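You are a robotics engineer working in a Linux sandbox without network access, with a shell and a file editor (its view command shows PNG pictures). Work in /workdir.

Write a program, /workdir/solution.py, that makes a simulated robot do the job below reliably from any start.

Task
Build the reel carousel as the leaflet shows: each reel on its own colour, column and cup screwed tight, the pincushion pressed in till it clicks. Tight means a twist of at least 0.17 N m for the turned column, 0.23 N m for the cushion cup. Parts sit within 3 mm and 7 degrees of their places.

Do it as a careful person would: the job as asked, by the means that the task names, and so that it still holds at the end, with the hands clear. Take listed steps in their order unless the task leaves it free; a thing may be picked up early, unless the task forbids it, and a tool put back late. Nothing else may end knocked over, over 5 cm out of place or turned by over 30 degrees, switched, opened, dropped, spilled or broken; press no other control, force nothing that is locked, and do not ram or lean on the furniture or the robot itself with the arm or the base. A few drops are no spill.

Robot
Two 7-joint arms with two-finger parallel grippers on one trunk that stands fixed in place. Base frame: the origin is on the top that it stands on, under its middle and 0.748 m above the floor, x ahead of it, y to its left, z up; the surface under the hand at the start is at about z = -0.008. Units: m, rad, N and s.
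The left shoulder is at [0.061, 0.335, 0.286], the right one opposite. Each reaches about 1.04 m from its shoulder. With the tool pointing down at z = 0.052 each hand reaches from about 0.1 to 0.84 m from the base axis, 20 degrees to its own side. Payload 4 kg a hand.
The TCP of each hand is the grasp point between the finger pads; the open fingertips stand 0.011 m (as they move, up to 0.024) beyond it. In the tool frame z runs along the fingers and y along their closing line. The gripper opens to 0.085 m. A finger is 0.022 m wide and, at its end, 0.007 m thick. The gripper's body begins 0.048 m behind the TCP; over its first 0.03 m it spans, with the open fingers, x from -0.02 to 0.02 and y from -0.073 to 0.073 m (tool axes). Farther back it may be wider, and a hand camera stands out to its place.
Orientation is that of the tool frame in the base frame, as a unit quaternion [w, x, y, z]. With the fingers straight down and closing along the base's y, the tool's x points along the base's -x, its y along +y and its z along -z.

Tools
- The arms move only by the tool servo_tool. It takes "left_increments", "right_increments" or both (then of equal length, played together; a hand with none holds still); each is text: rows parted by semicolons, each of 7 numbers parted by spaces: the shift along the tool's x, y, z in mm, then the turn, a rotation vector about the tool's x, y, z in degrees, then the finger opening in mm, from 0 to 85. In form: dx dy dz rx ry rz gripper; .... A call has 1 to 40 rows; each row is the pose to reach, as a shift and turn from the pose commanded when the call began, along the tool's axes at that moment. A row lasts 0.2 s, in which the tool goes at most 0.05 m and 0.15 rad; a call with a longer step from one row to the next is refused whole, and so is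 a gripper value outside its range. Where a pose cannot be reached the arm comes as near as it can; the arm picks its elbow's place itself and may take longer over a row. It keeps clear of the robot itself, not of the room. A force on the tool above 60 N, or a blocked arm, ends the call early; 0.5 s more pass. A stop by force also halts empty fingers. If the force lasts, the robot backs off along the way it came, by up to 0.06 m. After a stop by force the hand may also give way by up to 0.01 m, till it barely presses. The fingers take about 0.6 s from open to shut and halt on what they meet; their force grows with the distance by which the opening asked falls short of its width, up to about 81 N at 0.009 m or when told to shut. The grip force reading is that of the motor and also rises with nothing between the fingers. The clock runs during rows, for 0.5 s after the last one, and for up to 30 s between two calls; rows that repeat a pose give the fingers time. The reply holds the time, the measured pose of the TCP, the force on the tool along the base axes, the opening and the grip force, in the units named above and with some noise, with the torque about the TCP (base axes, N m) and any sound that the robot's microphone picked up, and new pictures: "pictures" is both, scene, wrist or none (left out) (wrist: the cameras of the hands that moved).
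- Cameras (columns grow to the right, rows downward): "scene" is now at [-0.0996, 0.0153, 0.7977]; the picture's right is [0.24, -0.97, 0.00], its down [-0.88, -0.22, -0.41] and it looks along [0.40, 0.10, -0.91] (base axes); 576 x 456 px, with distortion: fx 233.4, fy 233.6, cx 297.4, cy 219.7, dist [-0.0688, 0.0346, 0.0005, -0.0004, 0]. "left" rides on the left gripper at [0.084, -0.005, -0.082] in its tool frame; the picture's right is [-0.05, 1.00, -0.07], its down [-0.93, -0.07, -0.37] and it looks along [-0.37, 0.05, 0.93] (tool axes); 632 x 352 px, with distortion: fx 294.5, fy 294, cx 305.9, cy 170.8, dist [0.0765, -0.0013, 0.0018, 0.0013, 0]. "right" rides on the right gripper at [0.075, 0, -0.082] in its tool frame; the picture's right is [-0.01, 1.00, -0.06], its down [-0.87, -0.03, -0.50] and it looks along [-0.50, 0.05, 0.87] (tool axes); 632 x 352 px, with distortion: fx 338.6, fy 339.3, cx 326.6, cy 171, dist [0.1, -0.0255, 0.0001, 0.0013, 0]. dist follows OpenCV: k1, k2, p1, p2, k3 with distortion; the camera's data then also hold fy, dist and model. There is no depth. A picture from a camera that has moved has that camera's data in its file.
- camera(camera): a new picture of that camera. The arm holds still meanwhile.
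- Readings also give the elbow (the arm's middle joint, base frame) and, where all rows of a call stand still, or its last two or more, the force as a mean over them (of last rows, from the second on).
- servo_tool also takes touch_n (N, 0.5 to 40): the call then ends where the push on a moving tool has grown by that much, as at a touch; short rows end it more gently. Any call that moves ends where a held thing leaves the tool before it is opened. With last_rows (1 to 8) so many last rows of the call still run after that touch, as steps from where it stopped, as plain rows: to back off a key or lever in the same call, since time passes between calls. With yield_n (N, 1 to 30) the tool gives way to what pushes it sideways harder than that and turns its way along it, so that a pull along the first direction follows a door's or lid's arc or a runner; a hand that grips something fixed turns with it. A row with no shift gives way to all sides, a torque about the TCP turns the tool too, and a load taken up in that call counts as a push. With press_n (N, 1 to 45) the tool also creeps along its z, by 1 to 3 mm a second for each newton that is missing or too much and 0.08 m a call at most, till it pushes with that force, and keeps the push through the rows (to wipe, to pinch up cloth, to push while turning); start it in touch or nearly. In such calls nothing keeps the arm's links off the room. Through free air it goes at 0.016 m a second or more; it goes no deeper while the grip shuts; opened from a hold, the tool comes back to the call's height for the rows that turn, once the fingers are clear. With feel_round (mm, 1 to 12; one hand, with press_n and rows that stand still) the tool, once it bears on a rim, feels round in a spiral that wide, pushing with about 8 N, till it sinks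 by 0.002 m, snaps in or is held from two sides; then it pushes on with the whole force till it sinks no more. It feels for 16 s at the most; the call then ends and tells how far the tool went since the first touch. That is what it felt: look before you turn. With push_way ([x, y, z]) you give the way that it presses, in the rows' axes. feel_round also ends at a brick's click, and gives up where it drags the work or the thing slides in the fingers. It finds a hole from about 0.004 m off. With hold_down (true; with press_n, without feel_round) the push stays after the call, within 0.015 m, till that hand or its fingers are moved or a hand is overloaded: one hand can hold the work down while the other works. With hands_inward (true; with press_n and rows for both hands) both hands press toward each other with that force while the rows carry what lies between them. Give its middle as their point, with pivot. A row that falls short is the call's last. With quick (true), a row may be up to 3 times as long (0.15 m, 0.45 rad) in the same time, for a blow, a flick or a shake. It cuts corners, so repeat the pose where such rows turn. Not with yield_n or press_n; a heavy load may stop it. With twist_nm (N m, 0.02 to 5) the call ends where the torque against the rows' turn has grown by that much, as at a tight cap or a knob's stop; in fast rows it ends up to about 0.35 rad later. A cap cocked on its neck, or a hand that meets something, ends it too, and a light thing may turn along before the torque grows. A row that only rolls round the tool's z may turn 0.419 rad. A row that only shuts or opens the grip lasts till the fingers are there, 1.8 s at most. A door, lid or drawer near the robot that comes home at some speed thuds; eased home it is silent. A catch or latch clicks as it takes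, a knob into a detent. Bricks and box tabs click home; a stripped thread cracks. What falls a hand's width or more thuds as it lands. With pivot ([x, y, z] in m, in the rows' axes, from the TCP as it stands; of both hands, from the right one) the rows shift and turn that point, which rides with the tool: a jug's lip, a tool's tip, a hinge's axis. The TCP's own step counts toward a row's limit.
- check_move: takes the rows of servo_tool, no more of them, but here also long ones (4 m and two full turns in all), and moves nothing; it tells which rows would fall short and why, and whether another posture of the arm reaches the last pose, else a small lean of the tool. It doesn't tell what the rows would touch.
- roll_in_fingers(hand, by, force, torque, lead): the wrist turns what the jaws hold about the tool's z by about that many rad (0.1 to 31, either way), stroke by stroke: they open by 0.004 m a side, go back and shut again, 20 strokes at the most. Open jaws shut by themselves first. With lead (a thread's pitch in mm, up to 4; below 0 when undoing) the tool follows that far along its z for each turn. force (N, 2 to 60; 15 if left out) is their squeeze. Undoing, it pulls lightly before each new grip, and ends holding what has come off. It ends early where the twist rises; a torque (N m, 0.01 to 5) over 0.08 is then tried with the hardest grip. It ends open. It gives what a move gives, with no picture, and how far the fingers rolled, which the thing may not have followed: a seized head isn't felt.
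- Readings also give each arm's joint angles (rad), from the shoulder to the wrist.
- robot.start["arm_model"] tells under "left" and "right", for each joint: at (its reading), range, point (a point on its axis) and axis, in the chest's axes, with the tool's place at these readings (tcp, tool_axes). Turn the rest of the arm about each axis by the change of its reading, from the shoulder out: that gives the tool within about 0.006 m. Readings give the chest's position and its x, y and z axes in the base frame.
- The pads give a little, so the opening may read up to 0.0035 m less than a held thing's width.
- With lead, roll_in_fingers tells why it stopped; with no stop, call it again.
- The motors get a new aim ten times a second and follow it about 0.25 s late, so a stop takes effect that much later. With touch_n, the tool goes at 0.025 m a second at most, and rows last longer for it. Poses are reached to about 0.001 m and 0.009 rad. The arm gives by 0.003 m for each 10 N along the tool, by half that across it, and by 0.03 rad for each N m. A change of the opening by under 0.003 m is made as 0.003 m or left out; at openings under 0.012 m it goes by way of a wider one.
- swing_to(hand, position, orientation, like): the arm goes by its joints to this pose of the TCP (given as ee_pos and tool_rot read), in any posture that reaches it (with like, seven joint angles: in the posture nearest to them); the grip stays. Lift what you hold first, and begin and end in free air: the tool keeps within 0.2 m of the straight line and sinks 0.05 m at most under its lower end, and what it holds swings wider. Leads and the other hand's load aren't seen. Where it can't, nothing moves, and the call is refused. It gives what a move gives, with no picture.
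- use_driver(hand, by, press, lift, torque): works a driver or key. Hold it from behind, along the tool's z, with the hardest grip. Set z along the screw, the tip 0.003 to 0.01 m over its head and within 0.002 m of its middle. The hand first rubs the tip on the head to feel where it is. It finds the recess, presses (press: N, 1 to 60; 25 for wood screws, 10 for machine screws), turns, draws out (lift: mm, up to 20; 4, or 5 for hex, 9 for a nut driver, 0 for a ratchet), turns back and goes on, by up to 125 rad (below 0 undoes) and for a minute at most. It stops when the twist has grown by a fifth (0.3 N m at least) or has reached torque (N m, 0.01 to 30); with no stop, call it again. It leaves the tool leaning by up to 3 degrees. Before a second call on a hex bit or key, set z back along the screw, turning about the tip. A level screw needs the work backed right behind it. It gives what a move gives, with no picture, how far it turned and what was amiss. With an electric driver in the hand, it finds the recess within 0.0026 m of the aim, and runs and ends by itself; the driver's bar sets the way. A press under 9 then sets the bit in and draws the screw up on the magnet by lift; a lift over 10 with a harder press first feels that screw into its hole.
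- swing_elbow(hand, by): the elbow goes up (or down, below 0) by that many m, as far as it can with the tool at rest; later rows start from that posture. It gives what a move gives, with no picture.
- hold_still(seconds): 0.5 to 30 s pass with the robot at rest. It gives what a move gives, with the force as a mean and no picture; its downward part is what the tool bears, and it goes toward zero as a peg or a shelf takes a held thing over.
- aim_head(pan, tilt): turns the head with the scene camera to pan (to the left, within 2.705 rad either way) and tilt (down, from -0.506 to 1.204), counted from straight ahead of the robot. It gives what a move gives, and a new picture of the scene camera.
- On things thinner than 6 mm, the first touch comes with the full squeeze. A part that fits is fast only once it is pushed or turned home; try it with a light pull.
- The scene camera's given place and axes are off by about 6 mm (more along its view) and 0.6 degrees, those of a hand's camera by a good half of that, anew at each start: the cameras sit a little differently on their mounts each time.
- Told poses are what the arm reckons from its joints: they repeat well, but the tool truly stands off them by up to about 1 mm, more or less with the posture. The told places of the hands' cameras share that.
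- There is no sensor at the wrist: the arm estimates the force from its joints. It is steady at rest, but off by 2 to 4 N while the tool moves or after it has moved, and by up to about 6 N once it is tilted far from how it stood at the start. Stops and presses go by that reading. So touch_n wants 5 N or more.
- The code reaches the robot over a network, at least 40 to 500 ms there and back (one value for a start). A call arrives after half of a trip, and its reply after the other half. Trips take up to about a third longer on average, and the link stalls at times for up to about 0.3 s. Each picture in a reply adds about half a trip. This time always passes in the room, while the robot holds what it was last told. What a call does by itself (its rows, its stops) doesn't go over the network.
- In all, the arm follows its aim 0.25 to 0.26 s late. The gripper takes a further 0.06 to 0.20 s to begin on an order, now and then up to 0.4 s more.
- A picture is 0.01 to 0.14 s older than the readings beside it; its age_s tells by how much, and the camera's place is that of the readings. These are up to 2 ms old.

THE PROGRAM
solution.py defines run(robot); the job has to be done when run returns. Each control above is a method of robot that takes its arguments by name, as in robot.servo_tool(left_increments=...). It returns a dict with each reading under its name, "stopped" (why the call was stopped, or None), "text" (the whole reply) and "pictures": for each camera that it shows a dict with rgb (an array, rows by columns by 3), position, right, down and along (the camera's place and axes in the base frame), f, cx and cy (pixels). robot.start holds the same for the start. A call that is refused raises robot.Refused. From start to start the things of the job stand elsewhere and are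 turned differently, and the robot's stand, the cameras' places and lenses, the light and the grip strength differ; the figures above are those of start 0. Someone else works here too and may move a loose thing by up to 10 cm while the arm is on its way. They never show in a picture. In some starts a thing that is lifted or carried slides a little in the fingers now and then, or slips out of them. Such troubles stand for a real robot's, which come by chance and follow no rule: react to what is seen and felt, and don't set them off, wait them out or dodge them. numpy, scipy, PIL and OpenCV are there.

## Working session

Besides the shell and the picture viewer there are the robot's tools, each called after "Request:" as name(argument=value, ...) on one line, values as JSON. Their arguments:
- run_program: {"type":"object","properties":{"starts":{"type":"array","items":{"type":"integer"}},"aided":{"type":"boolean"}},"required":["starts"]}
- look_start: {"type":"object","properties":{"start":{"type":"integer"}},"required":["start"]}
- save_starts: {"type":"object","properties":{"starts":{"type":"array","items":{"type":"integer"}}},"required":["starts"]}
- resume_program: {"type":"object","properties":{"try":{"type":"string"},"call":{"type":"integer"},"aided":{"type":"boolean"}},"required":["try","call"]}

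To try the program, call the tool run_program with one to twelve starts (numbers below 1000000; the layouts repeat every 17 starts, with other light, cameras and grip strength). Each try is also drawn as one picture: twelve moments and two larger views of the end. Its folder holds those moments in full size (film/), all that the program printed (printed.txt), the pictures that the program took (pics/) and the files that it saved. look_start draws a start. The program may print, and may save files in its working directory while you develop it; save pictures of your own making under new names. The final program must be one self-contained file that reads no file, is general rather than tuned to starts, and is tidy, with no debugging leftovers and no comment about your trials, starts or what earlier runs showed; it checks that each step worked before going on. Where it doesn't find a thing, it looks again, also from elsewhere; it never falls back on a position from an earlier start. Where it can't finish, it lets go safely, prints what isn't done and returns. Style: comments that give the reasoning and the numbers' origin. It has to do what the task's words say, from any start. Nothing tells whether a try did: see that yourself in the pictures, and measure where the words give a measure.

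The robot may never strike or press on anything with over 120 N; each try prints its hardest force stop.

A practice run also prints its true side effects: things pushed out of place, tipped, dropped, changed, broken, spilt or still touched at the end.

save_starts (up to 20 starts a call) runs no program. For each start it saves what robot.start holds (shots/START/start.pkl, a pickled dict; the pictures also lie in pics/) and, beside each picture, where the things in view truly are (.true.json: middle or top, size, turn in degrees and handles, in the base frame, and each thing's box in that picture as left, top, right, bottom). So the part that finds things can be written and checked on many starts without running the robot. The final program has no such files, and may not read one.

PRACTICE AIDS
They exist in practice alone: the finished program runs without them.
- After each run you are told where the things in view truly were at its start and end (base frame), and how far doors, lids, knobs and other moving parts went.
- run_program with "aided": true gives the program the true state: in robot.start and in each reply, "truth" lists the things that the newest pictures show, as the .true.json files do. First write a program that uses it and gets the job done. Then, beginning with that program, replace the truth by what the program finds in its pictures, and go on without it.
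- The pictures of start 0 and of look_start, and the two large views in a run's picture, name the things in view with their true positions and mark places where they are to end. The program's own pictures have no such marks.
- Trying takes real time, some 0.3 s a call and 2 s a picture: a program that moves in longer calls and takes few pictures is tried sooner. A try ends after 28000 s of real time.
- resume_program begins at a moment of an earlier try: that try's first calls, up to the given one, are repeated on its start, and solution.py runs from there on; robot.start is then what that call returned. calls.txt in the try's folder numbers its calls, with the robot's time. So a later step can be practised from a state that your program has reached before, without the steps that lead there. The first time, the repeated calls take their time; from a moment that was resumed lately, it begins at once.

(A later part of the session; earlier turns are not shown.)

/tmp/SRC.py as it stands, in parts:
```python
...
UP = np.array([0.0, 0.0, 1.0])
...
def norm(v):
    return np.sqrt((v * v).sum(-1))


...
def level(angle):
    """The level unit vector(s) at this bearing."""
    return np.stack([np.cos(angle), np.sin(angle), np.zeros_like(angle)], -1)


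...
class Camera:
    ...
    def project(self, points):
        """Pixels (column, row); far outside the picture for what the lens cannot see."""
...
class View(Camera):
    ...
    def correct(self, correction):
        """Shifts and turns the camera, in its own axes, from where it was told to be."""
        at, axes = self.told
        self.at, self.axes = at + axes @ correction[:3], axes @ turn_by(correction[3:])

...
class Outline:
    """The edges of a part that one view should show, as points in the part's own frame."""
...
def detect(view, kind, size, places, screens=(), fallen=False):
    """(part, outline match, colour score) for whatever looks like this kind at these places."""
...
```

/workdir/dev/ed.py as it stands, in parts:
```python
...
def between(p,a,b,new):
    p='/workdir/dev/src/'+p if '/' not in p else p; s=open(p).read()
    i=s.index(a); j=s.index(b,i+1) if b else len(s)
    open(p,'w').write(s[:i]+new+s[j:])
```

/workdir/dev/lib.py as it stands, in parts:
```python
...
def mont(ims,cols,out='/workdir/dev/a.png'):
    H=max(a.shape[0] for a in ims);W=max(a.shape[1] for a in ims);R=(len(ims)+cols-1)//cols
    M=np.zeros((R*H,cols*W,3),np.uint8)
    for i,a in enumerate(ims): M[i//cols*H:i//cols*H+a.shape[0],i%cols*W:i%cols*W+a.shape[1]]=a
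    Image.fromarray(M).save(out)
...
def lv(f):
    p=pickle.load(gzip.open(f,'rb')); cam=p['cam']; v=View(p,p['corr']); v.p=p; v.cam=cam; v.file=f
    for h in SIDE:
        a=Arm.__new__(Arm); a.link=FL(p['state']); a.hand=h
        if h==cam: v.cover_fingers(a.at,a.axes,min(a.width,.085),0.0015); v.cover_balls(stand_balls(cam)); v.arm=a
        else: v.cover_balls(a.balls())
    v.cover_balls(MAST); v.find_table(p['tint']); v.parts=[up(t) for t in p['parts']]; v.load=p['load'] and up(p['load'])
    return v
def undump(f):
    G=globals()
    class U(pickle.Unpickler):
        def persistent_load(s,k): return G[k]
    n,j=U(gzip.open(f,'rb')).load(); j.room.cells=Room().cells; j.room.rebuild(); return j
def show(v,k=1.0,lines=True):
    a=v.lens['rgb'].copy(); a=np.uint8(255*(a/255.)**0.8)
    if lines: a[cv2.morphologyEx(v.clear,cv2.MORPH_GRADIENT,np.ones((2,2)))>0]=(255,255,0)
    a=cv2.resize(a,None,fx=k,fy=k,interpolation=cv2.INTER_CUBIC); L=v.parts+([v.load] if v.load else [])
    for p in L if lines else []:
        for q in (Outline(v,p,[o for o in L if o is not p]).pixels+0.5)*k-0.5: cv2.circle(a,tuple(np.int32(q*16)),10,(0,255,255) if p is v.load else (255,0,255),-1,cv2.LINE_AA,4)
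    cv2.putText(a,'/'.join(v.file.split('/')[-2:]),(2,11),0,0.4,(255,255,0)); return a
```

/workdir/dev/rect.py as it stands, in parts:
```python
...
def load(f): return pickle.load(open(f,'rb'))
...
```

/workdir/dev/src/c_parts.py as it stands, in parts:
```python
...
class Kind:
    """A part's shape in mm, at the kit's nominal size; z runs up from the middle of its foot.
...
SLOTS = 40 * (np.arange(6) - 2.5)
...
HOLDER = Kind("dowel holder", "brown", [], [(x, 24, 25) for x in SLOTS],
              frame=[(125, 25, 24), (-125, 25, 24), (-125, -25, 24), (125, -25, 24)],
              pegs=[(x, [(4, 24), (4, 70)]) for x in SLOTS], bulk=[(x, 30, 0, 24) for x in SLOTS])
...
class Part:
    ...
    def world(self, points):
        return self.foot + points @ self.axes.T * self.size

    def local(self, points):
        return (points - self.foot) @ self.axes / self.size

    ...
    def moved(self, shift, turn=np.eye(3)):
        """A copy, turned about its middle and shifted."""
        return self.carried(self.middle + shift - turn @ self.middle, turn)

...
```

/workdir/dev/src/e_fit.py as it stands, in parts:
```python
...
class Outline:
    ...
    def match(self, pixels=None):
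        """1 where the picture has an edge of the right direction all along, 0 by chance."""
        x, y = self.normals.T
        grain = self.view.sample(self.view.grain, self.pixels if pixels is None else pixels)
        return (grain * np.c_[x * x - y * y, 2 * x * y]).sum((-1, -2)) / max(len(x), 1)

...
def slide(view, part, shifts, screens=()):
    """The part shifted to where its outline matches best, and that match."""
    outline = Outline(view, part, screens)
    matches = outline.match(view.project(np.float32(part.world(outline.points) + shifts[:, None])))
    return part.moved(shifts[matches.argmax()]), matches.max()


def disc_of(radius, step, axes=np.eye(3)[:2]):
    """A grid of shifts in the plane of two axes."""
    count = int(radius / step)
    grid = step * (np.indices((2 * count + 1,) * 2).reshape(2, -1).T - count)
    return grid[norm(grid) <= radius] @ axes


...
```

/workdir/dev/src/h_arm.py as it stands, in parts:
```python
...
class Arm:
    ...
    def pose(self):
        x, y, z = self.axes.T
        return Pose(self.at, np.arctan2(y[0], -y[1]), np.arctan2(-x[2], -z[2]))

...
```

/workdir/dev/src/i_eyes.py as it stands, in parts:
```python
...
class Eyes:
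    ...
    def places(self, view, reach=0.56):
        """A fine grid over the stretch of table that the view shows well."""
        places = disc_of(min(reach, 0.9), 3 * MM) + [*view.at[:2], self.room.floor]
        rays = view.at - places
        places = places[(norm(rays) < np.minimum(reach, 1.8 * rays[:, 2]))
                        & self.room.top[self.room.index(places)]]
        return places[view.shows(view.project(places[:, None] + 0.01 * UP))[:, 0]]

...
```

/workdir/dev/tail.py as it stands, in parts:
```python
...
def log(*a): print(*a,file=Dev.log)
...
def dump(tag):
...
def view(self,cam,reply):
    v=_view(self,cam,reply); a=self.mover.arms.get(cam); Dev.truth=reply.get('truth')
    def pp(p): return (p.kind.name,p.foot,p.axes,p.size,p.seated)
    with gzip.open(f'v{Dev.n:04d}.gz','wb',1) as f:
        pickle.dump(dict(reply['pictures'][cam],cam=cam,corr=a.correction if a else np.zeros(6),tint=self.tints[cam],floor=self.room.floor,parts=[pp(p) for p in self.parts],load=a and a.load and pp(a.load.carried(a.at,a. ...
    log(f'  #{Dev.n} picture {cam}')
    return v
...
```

```bash
cd /workdir && cat dev/tail.py dev/mk.sh dev/ed.py dev/lib.py dev/sv.py dev/sum.py dev/lg.sh dev/tr.py; ls runs | tail -30; ls runs/017_start1 | head -20; du -sh runs
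```

```text
# ======== dev only
import pickle,sys,time,traceback,os,gzip
np.set_printoptions(precision=2,suppress=True,linewidth=220)
class Dev:
    n=0; depth=0; job=None; nv=0; truth=None
def log(*a): print(*a,file=Dev.log)
class Out:
    def write(s,t):
        Dev.log.write(t)
    def flush(s): pass
def dump(tag):
    j=Dev.job; r=j.link.robot; rd=j.link.readings; j.link.robot=None
    j.link.readings={k:v for k,v in rd.items() if k not in('pictures','arm_model')}
    class P(pickle.Pickler):
        def persistent_id(s,o):
            if isinstance(o,Kind): return next(k for k,v in globals().items() if v is o)
            if isinstance(o,type) and globals().get(o.__name__) is o and o.__module__==Job.__module__: return o.__name__
    d=j.room.distances; c=j.room.cells; j.room.distances=j.room.cells=None
    with gzip.open(f'{tag}.gz','wb',1) as f: P(f).dump((Dev.n,j))
    j.link.robot=r; j.link.readings=rd; j.room.distances=d; j.room.cells=c
def undump(f,G=None):
    G=G or globals()
    class U(pickle.Unpickler):
        def persistent_load(s,k): return G[k]
    n,j=U(gzip.open(f,'rb')).load(); j.room.cells=G['Room']().cells; j.room.rebuild(); return n,j
_call=Link.call
def call(self,control,**k):
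    r=_call(self,control,**k); Dev.n+=1
    if control=='servo_tool':
        h='left' if 'left_increments' in k else 'right'; a=Dev.job.mover.arms[h]; p=a.pose
        keys=('clock','left_','right_','chest','head pan','left joints','right joints')
        ex=' | '.join(l for l in r['text'].split('\n') if not l.startswith(keys)).replace("the commanded pose is now the measured one","").replace("the force on the tool changed by as much as was asked; the commanded pose now lies on the row's line, as far along as the tool got","TOUCH")
        log(f"  #{Dev.n} t{r['clock']:.0f} {h[0]} n{k[h+'_increments'].count(';')+1}",{x:v for x,v in k.items() if 'incr' not in x and x!='push_way'} or '',(p.at*1000).round(1),'h%.2f l%.2f'%p[1:],'F',r[h+'_force'],'Mz',r[h+'_moment'][2],'w%.1f/%.0f g%.0f'%(a.width*1000,a.opening*1000,r[h+'_grip_force']),'e%.2f'%norm(posture(h,p)[0]-a.reading('elbow')),ex[:300])
    elif control!='camera': log(f"  #{Dev.n}",control,k)
    return r
Link.call=call
_view=Eyes.view
def view(self,cam,reply):
    v=_view(self,cam,reply); a=self.mover.arms.get(cam); Dev.truth=reply.get('truth')
    def pp(p): return (p.kind.name,p.foot,p.axes,p.size,p.seated)
    with gzip.open(f'v{Dev.n:04d}.gz','wb',1) as f:
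        pickle.dump(dict(reply['pictures'][cam],cam=cam,corr=a.correction if a else np.zeros(6),tint=self.tints[cam],floor=self.room.floor,parts=[pp(p) for p in self.parts],load=a and a.load and pp(a.load.carried(a.at,a.axes)),state={k:x for k,x in self.link.readings.items() if k not in('pictures','truth','arm_model')},truth=Dev.truth),f)
    log(f'  #{Dev.n} picture {cam}')
    return v
Eyes.view=view
def trace(cls,name,before=None,after=None):
    f=getattr(cls,name)
    def g(self,*a,**k):
        t=time.process_time(); b=before and before(self,*a,**k)
        try: r=f(self,*a,**k)
        except Trouble as e:
            if not hasattr(e,'seen'): e.seen=1; log(f'!! TROUBLE #{Dev.n} in {name}: {e}'); dump(f'e{Dev.n:04d}')
            raise
        if after: after(self,r,b,time.process_time()-t,*a,**k)
        return r
    setattr(cls,name,g)
def desc(p): return f'{p.kind.name}{(p.middle*1000).round(0)}'+('' if p.upright else f'axis{p.axis.round(1)}')
def terr(p):
    T=[t for t in Dev.truth or [] if p.kind.name.split()[-1] in t['name'].split()[-1]]
    if not T: return ''
    t=min(T,key=lambda t:norm(p.middle-t['centre'])); return f" err{((p.middle-t['centre'])*1000).round(1)} tilt{t['tilt']} {t['name'].split()[0]}"
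for nm in('pick','deliver','finish','stand_down','prepare'):
    trace(Job,nm,lambda s,*a,nm=nm:(log(f"== {nm} #{Dev.n} t{s.link.readings['clock']:.0f}",*[x.name if isinstance(x,Kind) else desc(x) for x in a]),dump(f's{Dev.n:04d}')))
trace(Planner,'grasp',None,lambda s,r,b,t,p,seat:log('  grasp',desc(p),r[0].hand,'h%.2f l%.2f'%r[1][1:],'cpu%.1f'%t))
trace(Eyes,'notice',lambda s,v:list(s.parts),lambda s,r,b,t,v:(set(b)!=set(s.parts) or t>1) and log('  notice +',[desc(p)+terr(p) for p in s.parts if p not in b and (p.kind is not DOWEL or not p.upright)],'-',[desc(p) for p in b if p not in s.parts],'cpu%.1f'%t))
trace(Eyes,'confirm',lambda s,v,p:p.foot.copy(),lambda s,r,b,t,v,p:log('  confirm',((p.foot-b)*1000).round(1),'m%.2f'%Outline(v,p,s.others(p)).match(),terr(p)))
trace(Eyes,'sight_base',lambda s,v:copy(s.base),lambda s,r,b,t,v:log('  base',((s.base.foot-b.foot)*1000).round(1),'dyaw%.3f yaw%.1f'%(wrap(s.base.yaw-b.yaw),np.degrees(s.base.yaw)),'share%.2f m%.2f'%((o:=Outline(v,s.base,s.others(s.base))).share,o.match()),terr(s.base)))
trace(Eyes,'sight_load',lambda s,v,a:a.load,lambda s,r,b,t,v,a:log('  load d',((a.load.foot-b.foot)*1000).round(1),'foot',(a.load.foot*1000).round(1),'tilt%.3f'%np.cross(b.axis,a.load.axis)[1],'share%.2f m%.2f m0 %.2f'%((o:=Outline(v,p:=a.load.carried(a.at,a.axes),s.parts)).share,o.match(),Outline(v,b.carried(a.at,a.axes),s.parts).match()),terr(p),'cpu%.1f'%t))
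trace(Eyes,'sight_seated',None,lambda s,r,b,t,v,p,seat:log('  seated',p.kind.name,'felt',((p.foot-seat.foot)*1000).round(1),r and ('seen',((r.foot-seat.foot)*1000).round(1).tolist(),'yaw%.3f'%(wrap(2*(r.yaw-seat.yaw))/2),'share%.2f m%.2f'%((o:=Outline(v,r,s.others(p))).share,o.match())),terr(seat),(np.median(p.thread,0),s.discs[int(round(bearing(s.base.local(seat.foot))/np.pi*3))%6]) if p.thread else ''))
trace(Eyes,'get_ready',None,lambda s,r,b,t:log('  calib',*[a.correction*1000 for a in s.mover.arms.values()],desc(s.base),'size%.4f'%(s.base.size*1000),terr(s.base),s.discs))
_init=Job.__init__
def init(self,robot):
    Dev.job=self
    if STATE:
        import base64,io
        Dev.n,j=undump(io.BytesIO(base64.b64decode(STATE))); self.__dict__=j.__dict__; self.link.robot=robot
    else: _init(self,robot)
Job.__init__=init
_run=run
def run(robot):
    Dev.log=open('log.txt','w',buffering=1); out=sys.stdout; sys.stdout=Out()
    try:
        if 'experiment' in globals(): experiment(Job(robot))
        else: _run(robot)
    except Exception: log(traceback.format_exc()); print(traceback.format_exc()[-300:],file=out)
    dump(f's{Dev.n:04d}'); log(f"== END #{Dev.n} t{Dev.job.link.readings['clock']:.0f} cpu{time.process_time():.0f}")
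    sys.stdout=out
#!/bin/bash
# mk.sh [state.gz|-] [experiment.py]
cd /workdir; cat dev/src/*.py dev/tail.py > solution.py
if [ -n "$1" ] && [ "$1" != - ]; then echo "STATE='$(base64 -w0 $1)'" >> solution.py; else echo "STATE=None" >> solution.py; fi
[ -n "$2" ] && cat $2 >> solution.py
python3 -c "import solution"
def sub(p,*pairs):
    p='/workdir/dev/src/'+p if '/' not in p else p; s=open(p).read()
    for a,b in pairs:
        assert a in s,(p,a); s=s.replace(a,b)
    open(p,'w').write(s)
def between(p,a,b,new):
    p='/workdir/dev/src/'+p if '/' not in p else p; s=open(p).read()
    i=s.index(a); j=s.index(b,i+1) if b else len(s)
    open(p,'w').write(s[:i]+new+s[j:])
import glob,pickle,sys,time
from PIL import Image
exec(compile(''.join(open(f).read() for f in sorted(glob.glob('/workdir/dev/src/*.py'))),'/tmp/SRC.py','exec'))
open('/tmp/SRC.py','w').write(''.join(open(f).read() for f in sorted(glob.glob('/workdir/dev/src/*.py'))))
np.set_printoptions(precision=2,suppress=True,linewidth=200)
KN={'carousel base':BASE,'reel dowel':DOWEL,'cotton reel':REEL,'thimble shelf':SHELF,'steel thimble':THIMBLE,'turned column':COLUMN,'cushion cup':CUP,'pincushion':CUSHION,'dowel holder':HOLDER}
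class FL:
    def __init__(s,r): s.readings=r
def mkview(f,tints=None,corr=np.zeros(6)):
    p=pickle.load(open(f,'rb')); cam=p['cam']; v=View(p,corr); v.p=p; v.file=f; v.cam=cam
    for h in SIDE:
        a=Arm(FL(p['state']),h)
        if h==cam: v.cover_fingers(a.at,a.axes,min(a.width,.085),0.004); v.cover_balls(stand_balls(cam))
        else: v.cover_balls(a.balls())
    v.cover_balls(MAST)
    if tints is not None:
        v.find_table(tints.get(cam)); tints.setdefault(cam,v.table_tint)
    return v
def tparts(truth,size):
    out=[]
    for t in truth:
        for k,kind in KN.items():
            if k in t['name']:
                R=turn_z(np.radians(t['yaw']))@turn_y(np.radians(t['tilt'])); h=kind.bulk[:,3].max()
                p=Part(kind,np.array(t['centre'])-R[:,2]*h/2*size,R,size); p.name=t['name']; out.append(p)
    return out
def tsize(d):
    T=pickle.load(open(d+'/truth.pkl','rb')).values()
    return [t for t in T if t['name']=='carousel base'][0]['size'][0]/184
def draw(v,parts,k=3,crop=True,pad=12,screens=(),col=(255,0,255),text=None,out=None):
    P=[Outline(v,p,screens).pixels for p in parts]; A=np.vstack(P+[np.zeros((0,2))])
    if crop and len(A): lo=np.maximum(A.min(0)-pad,0).astype(int); hi=(A.max(0)+pad).astype(int)
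    else: lo=np.zeros(2,int); hi=np.array([v.width,v.height])
    a=v.lens['rgb'][lo[1]:hi[1],lo[0]:hi[0]]
    if out: k=out/max(a.shape[:2])
    a=cv2.resize(np.ascontiguousarray(a),None,fx=k,fy=k,interpolation=cv2.INTER_CUBIC)
    for q in (A-lo+0.5)*k-0.5: cv2.circle(a,tuple(np.int32(q*16)),12,col,-1,cv2.LINE_AA,4)
    if text: cv2.putText(a,text,(2,11),0,0.4,(255,255,0))
    return a
def mont(ims,cols,out='/workdir/dev/a.png'):
    H=max(a.shape[0] for a in ims);W=max(a.shape[1] for a in ims);R=(len(ims)+cols-1)//cols
    M=np.zeros((R*H,cols*W,3),np.uint8)
    for i,a in enumerate(ims): M[i//cols*H:i//cols*H+a.shape[0],i%cols*W:i%cols*W+a.shape[1]]=a
    Image.fromarray(M).save(out)
DIRS=['/workdir/runs/009_start1']+['/workdir/runs/010_start%d'%i for i in(3,4,5,7,9,11,12,15,16)]
import gzip
KBN={k.name:k for k in list(globals().values()) if isinstance(k,Kind)}
def up(t):
    p=Part(KBN[t[0]],*t[1:4]); p.seated=t[4]; return p
def lv(f):
    p=pickle.load(gzip.open(f,'rb')); cam=p['cam']; v=View(p,p['corr']); v.p=p; v.cam=cam; v.file=f
    for h in SIDE:
        a=Arm.__new__(Arm); a.link=FL(p['state']); a.hand=h
        if h==cam: v.cover_fingers(a.at,a.axes,min(a.width,.085),0.0015); v.cover_balls(stand_balls(cam)); v.arm=a
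        else: v.cover_balls(a.balls())
    v.cover_balls(MAST); v.find_table(p['tint']); v.parts=[up(t) for t in p['parts']]; v.load=p['load'] and up(p['load'])
    return v
def undump(f):
    G=globals()
    class U(pickle.Unpickler):
        def persistent_load(s,k): return G[k]
    n,j=U(gzip.open(f,'rb')).load(); j.room.cells=Room().cells; j.room.rebuild(); return j
def show(v,k=1.0,lines=True):
    a=v.lens['rgb'].copy(); a=np.uint8(255*(a/255.)**0.8)
    if lines: a[cv2.morphologyEx(v.clear,cv2.MORPH_GRADIENT,np.ones((2,2)))>0]=(255,255,0)
    a=cv2.resize(a,None,fx=k,fy=k,interpolation=cv2.INTER_CUBIC); L=v.parts+([v.load] if v.load else [])
    for p in L if lines else []:
        for q in (Outline(v,p,[o for o in L if o is not p]).pixels+0.5)*k-0.5: cv2.circle(a,tuple(np.int32(q*16)),10,(0,255,255) if p is v.load else (255,0,255),-1,cv2.LINE_AA,4)
    cv2.putText(a,'/'.join(v.file.split('/')[-2:]),(2,11),0,0.4,(255,255,0)); return a
from lib import *
# sv.py cols scale [raw] run:n ...
A=sys.argv[3:]; raw=A[0]=='raw'; A=A[raw:]; fs=[]
for a in A:
    if ':' in a: d,a=a.split(':')
    fs.append(min(glob.glob('/workdir/runs/%s/v*.gz'%d.replace('_','_start')),key=lambda f:abs(int(f[-7:-3])-int(a)-.1)))
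mont([show(lv(f),float(sys.argv[2]),not raw) for f in fs],int(sys.argv[1]))
import sys,glob,re
import numpy as np
pat=sys.argv[1]; what=sys.argv[2] if len(sys.argv)>2 else 't'
for d in sorted(glob.glob(f'/workdir/runs/{pat}*'),key=lambda d:(d.split('_')[0],int(d.split('start')[1]))):
    L=open(d+'/log.txt').read().split('\n'); out=[]; n=0; kind=''
    for i,l in enumerate(L):
        m=re.match(r'  #(\d+)',l)
        if m: n=m[1]
        if l.startswith('== pick'): kind=l.split()[-1]
        if 't' in what and (l.startswith('!!') or 'Error' in l): out.append(l.replace('!! TROUBLE ',''))
        if 'w' in what and l.startswith('   twist'): out.append(l[9:])
        if 'w' in what and l.startswith('== finish') and ('cup' in l or 'column' in l): out.append('\n   '+l.split()[2]+kind)
        if 'f' in what and 'feel_round' in l: out.append(f'feel#{n} {kind}')
        if 's' in what and re.search(r"sound|click|thud",l): out.append(f'#{n} {kind} '+l[l.rfind("{'"):][:70])
        if 'd' in what and l.startswith('== stand_down'): out.append(f'down#{n} {kind}')
        if 'p' in what and l.startswith('   pushed'): out.append(f'{kind}'+l[9:40])
        if l.startswith('== END'): out.append(l[3:])
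    print(d.split('/')[-1],(' ' if what=='w' else ' | ').join(out))
#!/bin/bash
# lg.sh 017_1 from to [width]
awk -v a=$2 -v b=$3 '/^  #[0-9]+/{n=substr($1,2)+0} n>=a && n<=b' /workdir/runs/${1/_/_start}/log.txt | sed "s/ {'stopped.*//; s/ {'the left.*//; s/ {'the right.*//; s/stopped in row/stop/; s/ (\(left\|right\) hand)//; s/Mz \S* //" | cut -c1-${4:-170}
import sys,glob,gzip,pickle
d=sys.argv[1].replace('_','_start'); names=sys.argv[2].split(','); lo,hi=(map(int,sys.argv[3:5]) if len(sys.argv)>3 else (0,9999)); last={}
for f in sorted(glob.glob(f'/workdir/runs/{d}/v*.gz')):
    if not lo<=int(f[-7:-3])<=hi: continue
    T=pickle.load(gzip.open(f))['truth'] or []; out=[]
    for n in names:
        s=[([round(x*1000) for x in t['centre']],t['yaw'],t['tilt']) for t in T if t['name'].endswith(n)]
        if s and s!=last.get(n): out.append((n,s)); last[n]=s
    if out: print(f[-7:-3],*out)
008_start17
009_start1
009_start14
010_start11
010_start12
010_start14
010_start15
010_start16
010_start2
010_start3
010_start4
010_start5
010_start7
010_start9
011_start8
011_start9
012_start8
012_start9
013_start9
014_start9
015_start9
016_start9
017_start0
017_start1
017_start2
017_start3
017_start4
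017_start5
017_start6
017_start7
calls.txt
e0363.gz
e0367.gz
film
film.png
log.txt
pics
printed.txt
s0000.gz
s0039.gz
s0045.gz
s0051.gz
s0058.gz
s0066.gz
s0144.gz
s0150.gz
s0158.gz
s0168.gz
s0175.gz
s0182.gz
998M	runs
```

```bash
cd /workdir/dev && python3 sv.py 2 1.2 017_1:343 349 && ./lg.sh 017_1 338 367 190; python3 tr.py 017_1 base,shelf 0 400
```

```text
  #338 t721 r n1  [265.5 298.1  52.8] h1.31 l-0.00 F [-0.8, 1.0, 1.4] w42.9/42 g0 e0.04  
== finish #338 t721 reel[265. 298.  34.]
  #339 t723 r n5  [265.  298.6 101.4] h1.31 l-0.00 F [-0.1, 0.2, -0.6] w42.9/42 g0 e0.04  
  #340 picture right
  base [ 0.   0.1 -0.1] dyaw-0.000 yaw40.5 share0.29 m0.87  err[-0.5 -0.5  0. ] tilt0 carousel
  seated reel felt [ 0.7  0.2 -0.7] ('seen', [1.0, -0.1, 0.2], 'yaw-0.000', 'share0.95 m0.68')  err[-1.3 -0.2 -0.3] tilt0 black (array([ 0.13,  0.04, -1.03], dtype=float32), 'black')
== pick #340 t723 shelf
  grasp shelf[446. 776.   4.] left h1.31 l0.00 cpu0.4
  #341 t731 r n33  [ 136.  -619.4  362.7] h-1.31 l-0.00 F [0.9, -1.2, -0.3] w42.9/42 g0 e0.03  
  #342 t736 l n17  [445.5 775.   72.9] h1.31 l0.00 F [1.9, 3.7, 1.4] w38.7/39 g0 e0.15  
  #343 picture left
  confirm [0.5 0.9 0. ] m0.57  err[-0.2  0.2  0.3] tilt0 thimble
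  #344 t737 l n1  [446.6 777.5  60.8] h1.31 l0.00 F [1.5, 1.3, 1.8] w38.7/39 g0 e0.15  
  #345 t739 l n7 {'touch_n': 8} [446.7 777.   26.6] h1.31 l0.00 F [1.0, 1.2, 1.3] w38.7/39 g0 e0.15  
  #346 t741 l n1  [446.8 777.   27.1] h1.31 l0.00 F [1.1, 1.2, 1.5] w26.4/0 g57 e0.15  
  #347 t742 l n4  [446.6 776.7  74.8] h1.31 l-0.00 F [1.7, 1.8, 1.4] w26.4/0 g57 e0.14  
== deliver #347 t742
  #348 t747 l n22  [311.  338.4 181.4] h0.27 l0.01 F [-1.9, 1.1, 0.6] w26.4/0 g57 e0.01  
  #349 picture left
  load d [ 0. -0.  0.] foot [ 0.3 -0.  33.3] tilt0.000 share0.72 m0.17 m0 0.17  err[0.1 0.4 5.6] tilt1 thimble cpu0.0
  base [-0.1  0.6  0.2] dyaw-0.002 yaw40.3 share0.35 m0.91  err[-0.7  0.1  0.2] tilt0 carousel
  #350 t749 l n1  [312.  339.7 175.3] h0.26 l-0.00 F [-0.8, 0.5, 1.5] w26.4/0 g56 e0.02  
  #351 t750 l n1  [312.6 339.7 170.8] h0.26 l0.00 F [-0.2, 0.3, 0.6] w26.4/0 g57 e0.02  
  #352 t754 l n18 {'touch_n': 5} [312.8 338.6 144.5] h0.25 l0.01 F [0.4, 0.9, 0.5] w26.4/0 g57 e0.05 stop 16: TOUCH
  #353 t756 l n6 {'press_n': 6} [312.9 338.6 144.5] h0.25 l0.01 F [-0.5, 0.9, 3.5] w26.4/0 g57 e0.05  
  #354 t758 l n1  [312.3 338.1 143.7] h0.25 l0.01 F [1.1, 0.6, 1.0] w39.3/39 g0 e0.05  
== finish #354 t758 shelf[313. 339. 122.]
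  #355 t759 l n5  [312.8 338.  191.2] h0.25 l0.01 F [2.2, 1.2, 0.7] w38.7/39 g0 e0.01  
  #356 picture left
  base [-0.1  0.  -0.1] dyaw0.000 yaw40.3 share0.33 m0.91  err[-0.7  0.1  0.1] tilt0 carousel
  seated shelf felt [ 0.5 -0.5  6.4] ('seen', [0.3, -0.5, 0.7], 'yaw-0.551', 'share0.83 m0.80')  err[ 0.3  0.1 -0.8] tilt0 thimble 
== pick #356 t759 cup
  grasp cup[239.  64.   6.] left h0.26 l-0.00 cpu0.5
  #357 t764 l n12  [239.7  64.3  70.8] h0.26 l-0.00 F [-1.3, 1.3, 0.6] w51.9/52 g0 e0.05  
  #358 picture left
  confirm [ 0.6 -0.2  0. ] m0.75 
  #359 t765 l n1  [239.5  63.2  56.1] h0.26 l-0.00 F [1.7, 2.5, 0.8] w51.9/52 g0 e0.05  
  #360 t768 l n7 {'touch_n': 8} [240.6  63.2  22.9] h0.26 l-0.00 F [1.5, 1.4, 3.1] w51.9/52 g0 e0.04  
  #361 t768 l n1  [240.4  63.3  22.9] h0.26 l-0.00 F [1.5, 1.4, 3.2] w51.9/52 g0 e0.04  
  #362 t770 l n1  [240.3  63.5  23.1] h0.26 l-0.00 F [2.1, 1.8, 2.9] w39.6/0 g56 e0.04  
  #363 t772 l n4  [239.6  64.2  70.5] h0.26 l-0.00 F [1.0, 1.7, 1.0] w30.0/0 g3 e0.05  
!! TROUBLE #363 in pick: the fingers don't hold the cup
Trying again: the fingers don't hold the cup.
  #364 t773 l n1  [239.5  64.1  70.4] h0.26 l-0.00 F [0.9, 1.7, 1.0] w51.9/52 g0 e0.05  
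  #365 t775 l n2  [239.9  63.8  93.3] h0.26 l-0.00 F [0.9, 1.0, -0.5] w51.9/52 g0 e0.05  
== pick #365 t775 cup
  #366 t777 l n7  [245.1  71.8 258. ] h0.03 l-0.00 F [1.7, 1.7, -0.1] w84.9/85 g0 e0.01  
  #367 picture left
  notice + ['cup[307.  58.   6.]axis[ 0. -0. -1.]'] - [] cpu0.2
!! TROUBLE #367 in grasp: no hand can get at the cup
Trying again: no hand can get at the cup.
== pick #367 t777 cup
!! TROUBLE #367 in grasp: no hand can get at the cup
Trying again: no hand can get at the cup.
== pick #367 t777 cup
!! TROUBLE #367 in grasp: no hand can get at the cup
Trying again: no hand can get at the cup.
== pick #367 t777 cup
!! TROUBLE #367 in grasp: no hand can get at the cup
Trying again: no hand can get at the cup.
Traceback (most recent call last):
  File "solution.py", line 1856, in run
    else: _run(robot)
          ~~~~^^^^^^^
  File "solution.py", line 1770, in run
    Job(robot).build()
    ~~~~~~~~~~~~~~~~^^
  File "solution.py", line 1765, in build
    self.install(kind)
    ~~~~~~~~~~~~^^^^^^
  File "solution.py", line 1746, in install
    self.pick(kind)
    ~~~~~~~~~^^^^^^
  File "solution.py", line 1822, in g
    try: r=f(self,*a,**k)
           ~^^^^^^^^^^^^^
  File "solution.py", line 1570, in pick
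    arm, pose = self.arm, self.aim = self.planner.grasp(part, self.seat_for(part))
                                     ~~~~~~~~~~~~~~~~~~^^^^^^^^^^^^^^^^^^^^^^^^^^^
  File "solution.py", line 1822, in g
    try: r=f(self,*a,**k)
           ~^^^^^^^^^^^^^
  File "solution.py", line 1493, in grasp
    raise Trouble(f"no hand can get at the {part.kind.name}")
<run_path>.Trouble: no hand can get at the cup

== END #367 t777 cpu48
0000 ('base', [([311, 340, 10], -104.0, 0)]) ('shelf', [([447, 777, 4], 126.0, 0)])
0144 ('base', [([312, 339, 10], -139.0, 0)])
0160 ('base', [([312, 341, 10], -139.0, 0)])
0200 ('base', [([312, 339, 10], -139.0, 0)])
0215 ('base', [([312, 340, 10], -139.0, 0)])
0246 ('base', [([313, 339, 10], -140.0, 0)])
0349 ('shelf', [([311, 338, 153], 70.0, 1)])
0356 ('shelf', [([312, 339, 116], 69.0, 0)])
```

View /workdir/dev/a.png

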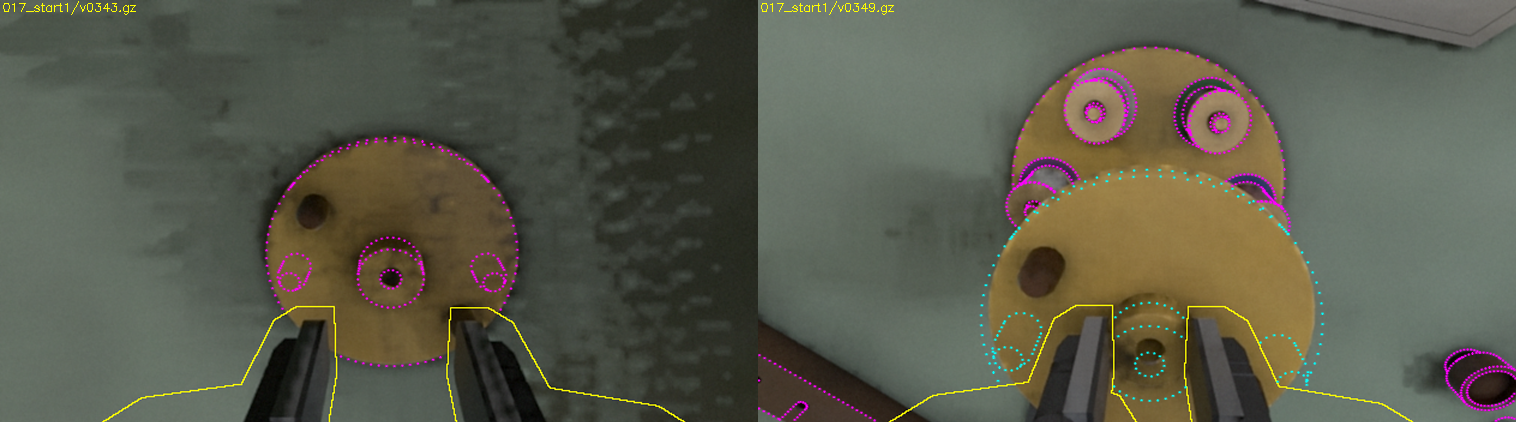

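```bash
cd /workdir/dev && grep -n "holder" ../runs/017_start*/log.txt | sed 's/.*017_//; s/log.txt:[0-9]*: *notice//' | grep -o "^start[0-9]*\|dowel holder[^']*" | paste - - | cut -c1-150; ls ../runs/017_start3/v00[0-6]*.gz | tr '\n' ' ' | sed 's/..\/runs\/017_start3\///g'; grep -n -B3 "holder" ../runs/017_start3/log.txt | cut -c1-120; python3 sv.py 2 1.2 017_3:40 017_1:146
```

```text
start0	dowel holder[237. 351.   4.]
start1	dowel holder[ 67. 535.   5.]
start2	dowel holder[188. 353.   5.]
start3	dowel holder[128.  90.  10.]
start4	dowel holder[370. 521.   5.]
start5	dowel holder[244.  74.  10.]
start6	dowel holder[139. 145.   6.]
start7	dowel holder[162. 620.   7.]
v0000.gz v0001.gz v0007.gz v0011.gz v0014.gz v0018.gz v0022.gz v0025.gz v0031.gz v0034.gz v0036.gz v0038.gz v0040.gz v0042.gz v0044.gz v0046.gz v0051.gz v0055.gz v0058.gz v0061.gz v0063.gz v0066.gz v0069.gz 44-  #40 picture right
45-  notice + ['reel[ 267. -230.   20.] err[0.3 0.7 0.7] tilt0 red'] - [] cpu0.3
46-  notice + ['reel[ 400. -246.   20.] err[-0.8  1.3  0.7] tilt0 purple', 'cup[ 247. -280.   11.]'] - [] cpu0.4
47:  notice + ['dowel holder[128.  90.  10.]'] - [] cpu0.6
```

View /workdir/dev/a.png

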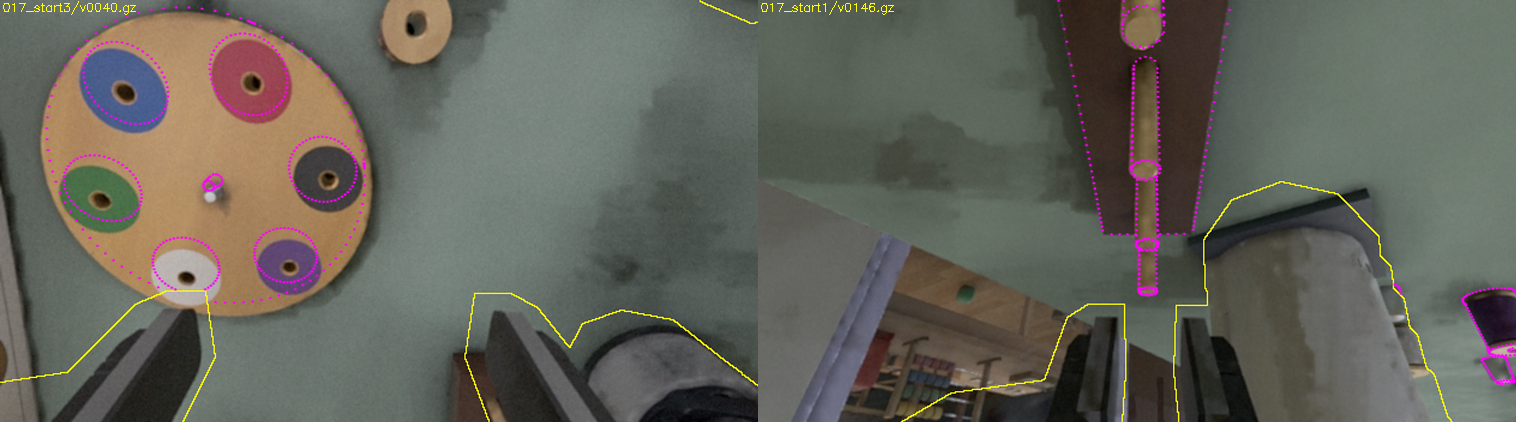

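```bash
cd /workdir/dev && cat >> lib.py <<'EOF'
def views_of(d,lo=0,hi=9999,hands=True):
    """views with final calibration"""
    d='/workdir/runs/'+d.replace('_','_start'); j=undump(sorted(glob.glob(d+'/s*.gz'))[1 if glob.glob(d+'/s0000.gz') else 0])
    for f in sorted(glob.glob(d+'/v*.gz')):
        if lo<=int(f[-7:-3])<=hi:
            v=lv(f); v.n=int(f[-7:-3]); v.job=j
            if v.cam=='scene':
                if hands: continue
            else: v.correct(j.mover.arms[v.cam].correction)
            yield v
def truth0(d):
    T={}
    for f in sorted(glob.glob('/workdir/runs/'+d.replace('_','_start')+'/v00[0-5]*.gz')):
        for t in pickle.load(gzip.open(f))['truth'] or []: T[(t['name'],tuple(np.round(t['centre'],2)))]=t
    return list(T.values())
EOF
cat > t_h.py <<'EOF'
from lib import *
import lib
T=truth0('017_3'); print(sorted({t['name'] for t in T})); print(T[0]); print([t for t in T if 'column' in t['name']][0])
EOF
python3 t_h.py
```

```text
['black cotton reel', 'blue cotton reel', 'carousel base', 'green cotton reel', 'purple cotton reel', 'red cotton reel', 'reel dowel', 'steel thimble', 'thimble shelf', 'white cotton reel']
{'name': 'carousel base', 'centre': [0.368, -0.117, 0.015], 'size': [0.198, 0.198, 0.037], 'yaw': -104.0, 'tilt': 0, 'foot_top_z': [-0.003, 0.033]}Traceback (most recent call last):
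  File "/workdir/dev/t_h.py", line 3, in <module>
    T=truth0('017_3'); print(sorted({t['name'] for t in T})); print(T[0]); print([t for t in T if 'column' in t['name']][0])
                                                                                 ~~~~~~~~~~~~~~~~~~~~~~~~~~~~~~~~~~~~~~~^^^
IndexError: list index out of range
```

```bash
cd /workdir/dev && tail -18 lib.py && cat > t_h.py <<'EOF'
from lib import *
import lib
FR=[(125, 25, 24), (-125, 25, 24), (-125, -25, 24), (125, -25, 24)]
H0=HOLDER
H1=Kind("dowel holder","brown",[],[(x,24,25) for x in SLOTS],frame=FR,bulk=[(x,30,0,24) for x in SLOTS])
for s in range(8):
    d='017_%d'%s
    D=np.array([t['centre'] for t in truth0(d) if 'dowel' in t['name']])
    out=[]
    for v in views_of(d,0,150):
        j=v.job; e=j.eyes; H=[p for p in j.parts if p.kind is H0][0]
        if Outline(v,H).share<0.5: continue
        r=[]
        for K in (H0,H1):
            lib.HOLDER=K
            F=detect(v,K,e.base.size,e.places(v),[e.base])
            if F:
                p,m,sc=max(F,key=lambda f:f[1]*f[2]); L=p.local(D); 
                r.append('%.2f*%.2f x%.1f y%.1f'%(m,sc,L[:,0].mean() if len(D)==6 else 999,abs(L[:,1]).max()))
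            else: r.append('-')
        lib.HOLDER=H0
        if r!=['-','-']: out.append(f'  #{v.n} '+' | '.join(r))
    print(d,len(D),*out[:5],sep='\n')
EOF
python3 t_h.py
```

```text
    for p in L if lines else []:
        for q in (Outline(v,p,[o for o in L if o is not p]).pixels+0.5)*k-0.5: cv2.circle(a,tuple(np.int32(q*16)),10,(0,255,255) if p is v.load else (255,0,255),-1,cv2.LINE_AA,4)
    cv2.putText(a,'/'.join(v.file.split('/')[-2:]),(2,11),0,0.4,(255,255,0)); return a
def views_of(d,lo=0,hi=9999,hands=True):
    """views with final calibration"""
    d='/workdir/runs/'+d.replace('_','_start'); j=undump(sorted(glob.glob(d+'/s*.gz'))[1 if glob.glob(d+'/s0000.gz') else 0])
    for f in sorted(glob.glob(d+'/v*.gz')):
        if lo<=int(f[-7:-3])<=hi:
            v=lv(f); v.n=int(f[-7:-3]); v.job=j
            if v.cam=='scene':
                if hands: continue
            else: v.correct(j.mover.arms[v.cam].correction)
            yield v
def truth0(d):
    T={}
    for f in sorted(glob.glob('/workdir/runs/'+d.replace('_','_start')+'/v00[0-5]*.gz')):
        for t in pickle.load(gzip.open(f))['truth'] or []: T[(t['name'],tuple(np.round(t['centre'],2)))]=t
    return list(T.values())
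017_0
7
  #50 0.70*0.80 x999.0 y0.4 | 0.60*0.80 x999.0 y0.3
017_1
6
  #10 0.53*0.68 x-0.4 y1.1 | 0.66*0.68 x-0.7 y1.2
  #33 0.68*0.81 x0.1 y0.5 | 0.60*0.81 x0.4 y1.0
017_2
6
  #17 - | 0.60*0.66 x57.4 y1.3
  #20 0.42*0.63 x72.2 y6.8 | 0.47*0.63 x38.5 y3.8
  #44 0.39*0.56 x81.5 y2.6 | 0.32*0.56 x71.0 y10.8
  #53 0.80*0.87 x0.1 y2.7 | 0.82*0.87 x-0.1 y3.0
  #147 0.55*0.76 x0.8 y1.2 | 0.48*0.76 x-0.7 y2.2
017_3
6
  #36 0.44*0.75 x40.4 y2.2 | 0.36*0.75 x26.7 y2.0
  #46 0.70*0.86 x0.1 y0.6 | 0.61*0.86 x8.2 y0.7
  #58 - | 0.61*0.67 x-0.5 y1.3
  #63 0.41*0.67 x40.4 y1.2 | 0.52*0.67 x18.0 y1.3
017_4
6
  #10 0.62*0.79 x2.1 y1.4 | 0.71*0.79 x2.7 y1.4
  #34 0.60*0.70 x41.7 y0.9 | 0.46*0.67 x74.3 y0.8
017_5
6
  #17 0.39*0.58 x40.1 y1.0 | 0.72*0.69 x-0.1 y1.1
  #65 0.79*0.94 x-0.3 y0.4 | 0.80*0.94 x-0.5 y0.7
  #73 0.75*0.75 x0.1 y1.7 | -
  #125 0.60*0.66 x-40.3 y0.7 | 0.62*0.66 x-41.0 y0.9
017_6
6
  #18 0.39*0.76 x41.5 y1.4 | 0.33*0.76 x23.8 y14.5
  #36 0.58*0.80 x-0.3 y0.5 | 0.49*0.80 x-0.2 y0.5
  #51 0.72*0.89 x0.1 y0.7 | 0.69*0.89 x-0.1 y0.5
017_7
7
  #11 0.42*0.58 x999.0 y1.2 | 0.50*0.58 x999.0 y1.5
  #30 - | 0.46*0.57 x999.0 y10.5
  #43 0.77*0.64 x999.0 y1.5 | 0.92*0.64 x999.0 y1.4
```

```bash
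cd /workdir/dev && cat > e1.py <<'EOF'
from ed import *
between('e_fit.py','def slide(','def disc_of','''def slide(view, part, shifts, screens=(), doubts=0):
    """The part shifted to where its outline matches best, and that match less the doubt
    that goes with the shift."""
    outline = Outline(view, part, screens)
    matches = outline.match(view.project(np.float32(part.world(outline.points) + shifts[:, None]))) - doubts
    return part.moved(shifts[matches.argmax()]), matches.max()


def best_of(results):
    return max(results, key=lambda result: result[1])


''')
EOF
python3 e1.py; cat > t_l.py <<'EOF'
from lib import *
import os
if not os.path.exists('/tmp/loads.pkl'):
    L=[]
    for s in range(8):
        d='/workdir/runs/017_start%d'%s; lines=open(d+'/log.txt').read().split('\n')
        for i,l in enumerate(lines):
            if l.startswith('  load d'): L.append(d+'/v%04d.gz'%int(lines[i-1].split()[0][1:]))
    pickle.dump(L,open('/tmp/loads.pkl','wb'))
L=pickle.load(open('/tmp/loads.pkl','rb'))
def sl(v,part):
    arm=v.arm; ahead=level(arm.pose.heading)
    shifts=disc_of(0.014,0.0007,[ahead,UP])
    doubts=np.minimum(norm(shifts)*40,0.08)+20*abs(shifts@ahead)+np.maximum(40*shifts[:,2],-4*shifts[:,2])
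    return slide(v,part,shifts,v.parts,doubts)
def terr(v,p):
    T=[t for t in v.p['truth'] or [] if p.kind.name.split()[-1] in t['name'].split()[-1]]
    if not T: return None
    t=min(T,key=lambda t:norm(p.middle-t['centre'])); e=(p.middle-t['centre'])*1000; return np.array([e@level(v.arm.pose.heading),e[2]])
R={}
for f in L:
    v=lv(f); p=v.load; ah=level(v.arm.pose.heading); q,m=sl(v,p); d=(q.foot-p.foot)*1000; o=Outline(v,p,v.parts)
    if norm(d)>1.5 or m<0.4: print(f[-16:],p.kind.name,'l%.2f'%v.arm.pose.lean,'sh%.2f m0 %.2f m%.2f'%(o.share,o.match(),m),np.array([d@ah,d[2]]),'err0',terr(v,p),'err',terr(v,q))
    r=[]
    for dd in (0.0056*UP,0.004*ah,-0.004*ah):
        q2,m2=sl(v,q.moved(dd)); r.append(norm(q2.foot-q.foot)<0.0016)
    R.setdefault(p.kind.name,[]).append(r+[o.share,m])
for k,r in R.items(): print(k,len(r),np.mean(r,0))
EOF
python3 t_l.py
```

```text
_start0/v0176.gz dowel l0.00 sh0.34 m0 0.37 m0.51 [-2.8 -0.7] err0 [ 1.72 -0.48] err [-1.08 -1.18]
_start0/v0317.gz reel l0.20 sh0.45 m0 0.40 m0.40 [0. 0.] err0 [ 0.14 -0.01] err [ 0.14 -0.01]
_start1/v0152.gz dowel l0.60 sh0.51 m0 0.54 m0.58 [ 0.  -2.8] err0 [-4.87 -0.02] err [-4.87 -2.82]
_start1/v0239.gz dowel l-0.20 sh0.19 m0 0.17 m0.50 [  1.4 -13.3] err0 [ 1.8  -0.53] err [  3.2  -13.83]
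_start1/v0349.gz shelf l0.01 sh0.71 m0 0.17 m0.35 [ 0.  -6.3] err0 [0.18 5.57] err [ 0.18 -0.73]
_start2/v0068.gz column l-0.82 sh0.69 m0 0.34 m0.34 [0. 0.] err0 [-2.54  5.67] err [-2.54  5.67]
_start2/v0202.gz dowel l-0.39 sh0.10 m0 0.49 m0.56 [  2.8 -12.6] err0 [1.22 0.92] err [  4.02 -11.68]
_start2/v0273.gz reel l-0.01 sh0.53 m0 0.49 m0.58 [ 0.  -2.1] err0 [-2.16  1.5 ] err [-2.16 -0.6 ]
_start3/v0094.gz column l-0.82 sh0.80 m0 0.26 m0.32 [ 2.1 -2.8] err0 None err None
_start6/v0226.gz dowel l-0.20 sh0.14 m0 0.28 m0.32 [ -6.3 -11.9] err0 [-1.34 -0.31] err [ -7.64 -12.21]
column 15 [0.8  0.73 0.47 0.68 0.57]
dowel 41 [0.73 0.76 0.02 0.41 0.6 ]
reel 36 [0.81 0.86 0.17 0.51 0.64]
shelf 6 [1.   0.83 1.   0.68 0.66]
cup 6 [0.67 0.67 0.17 0.66 0.7 ]
pincushion 5 [0.6  1.   1.   0.63 0.77]
thimble 10 [0.9  0.9  0.   0.43 0.79]
```

```bash
cd /workdir/dev && cat > t_v.py <<'EOF'
from lib import *
ims=[]
for a in sys.argv[1:]:
    d,n=a.split(':'); v=lv('/workdir/runs/%s/v%04d.gz'%(d.replace('_','_start'),int(n))); im=show(v,2.0)
    c=np.int32(v.project(v.load.middle)*2); x=np.clip(c[0]-190,0,1264-380); y=np.clip(c[1]-190,0,704-380); im=im[y:y+380,x:x+380].copy(); cv2.putText(im,a,(2,14),0,0.5,(255,255,0)); ims.append(im)
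mont(ims,4)
EOF
python3 t_v.py 017_1:239 017_2:202 017_6:226 017_0:176 017_1:152 017_2:68 017_3:94 017_2:273
```

```text
(no output)
```

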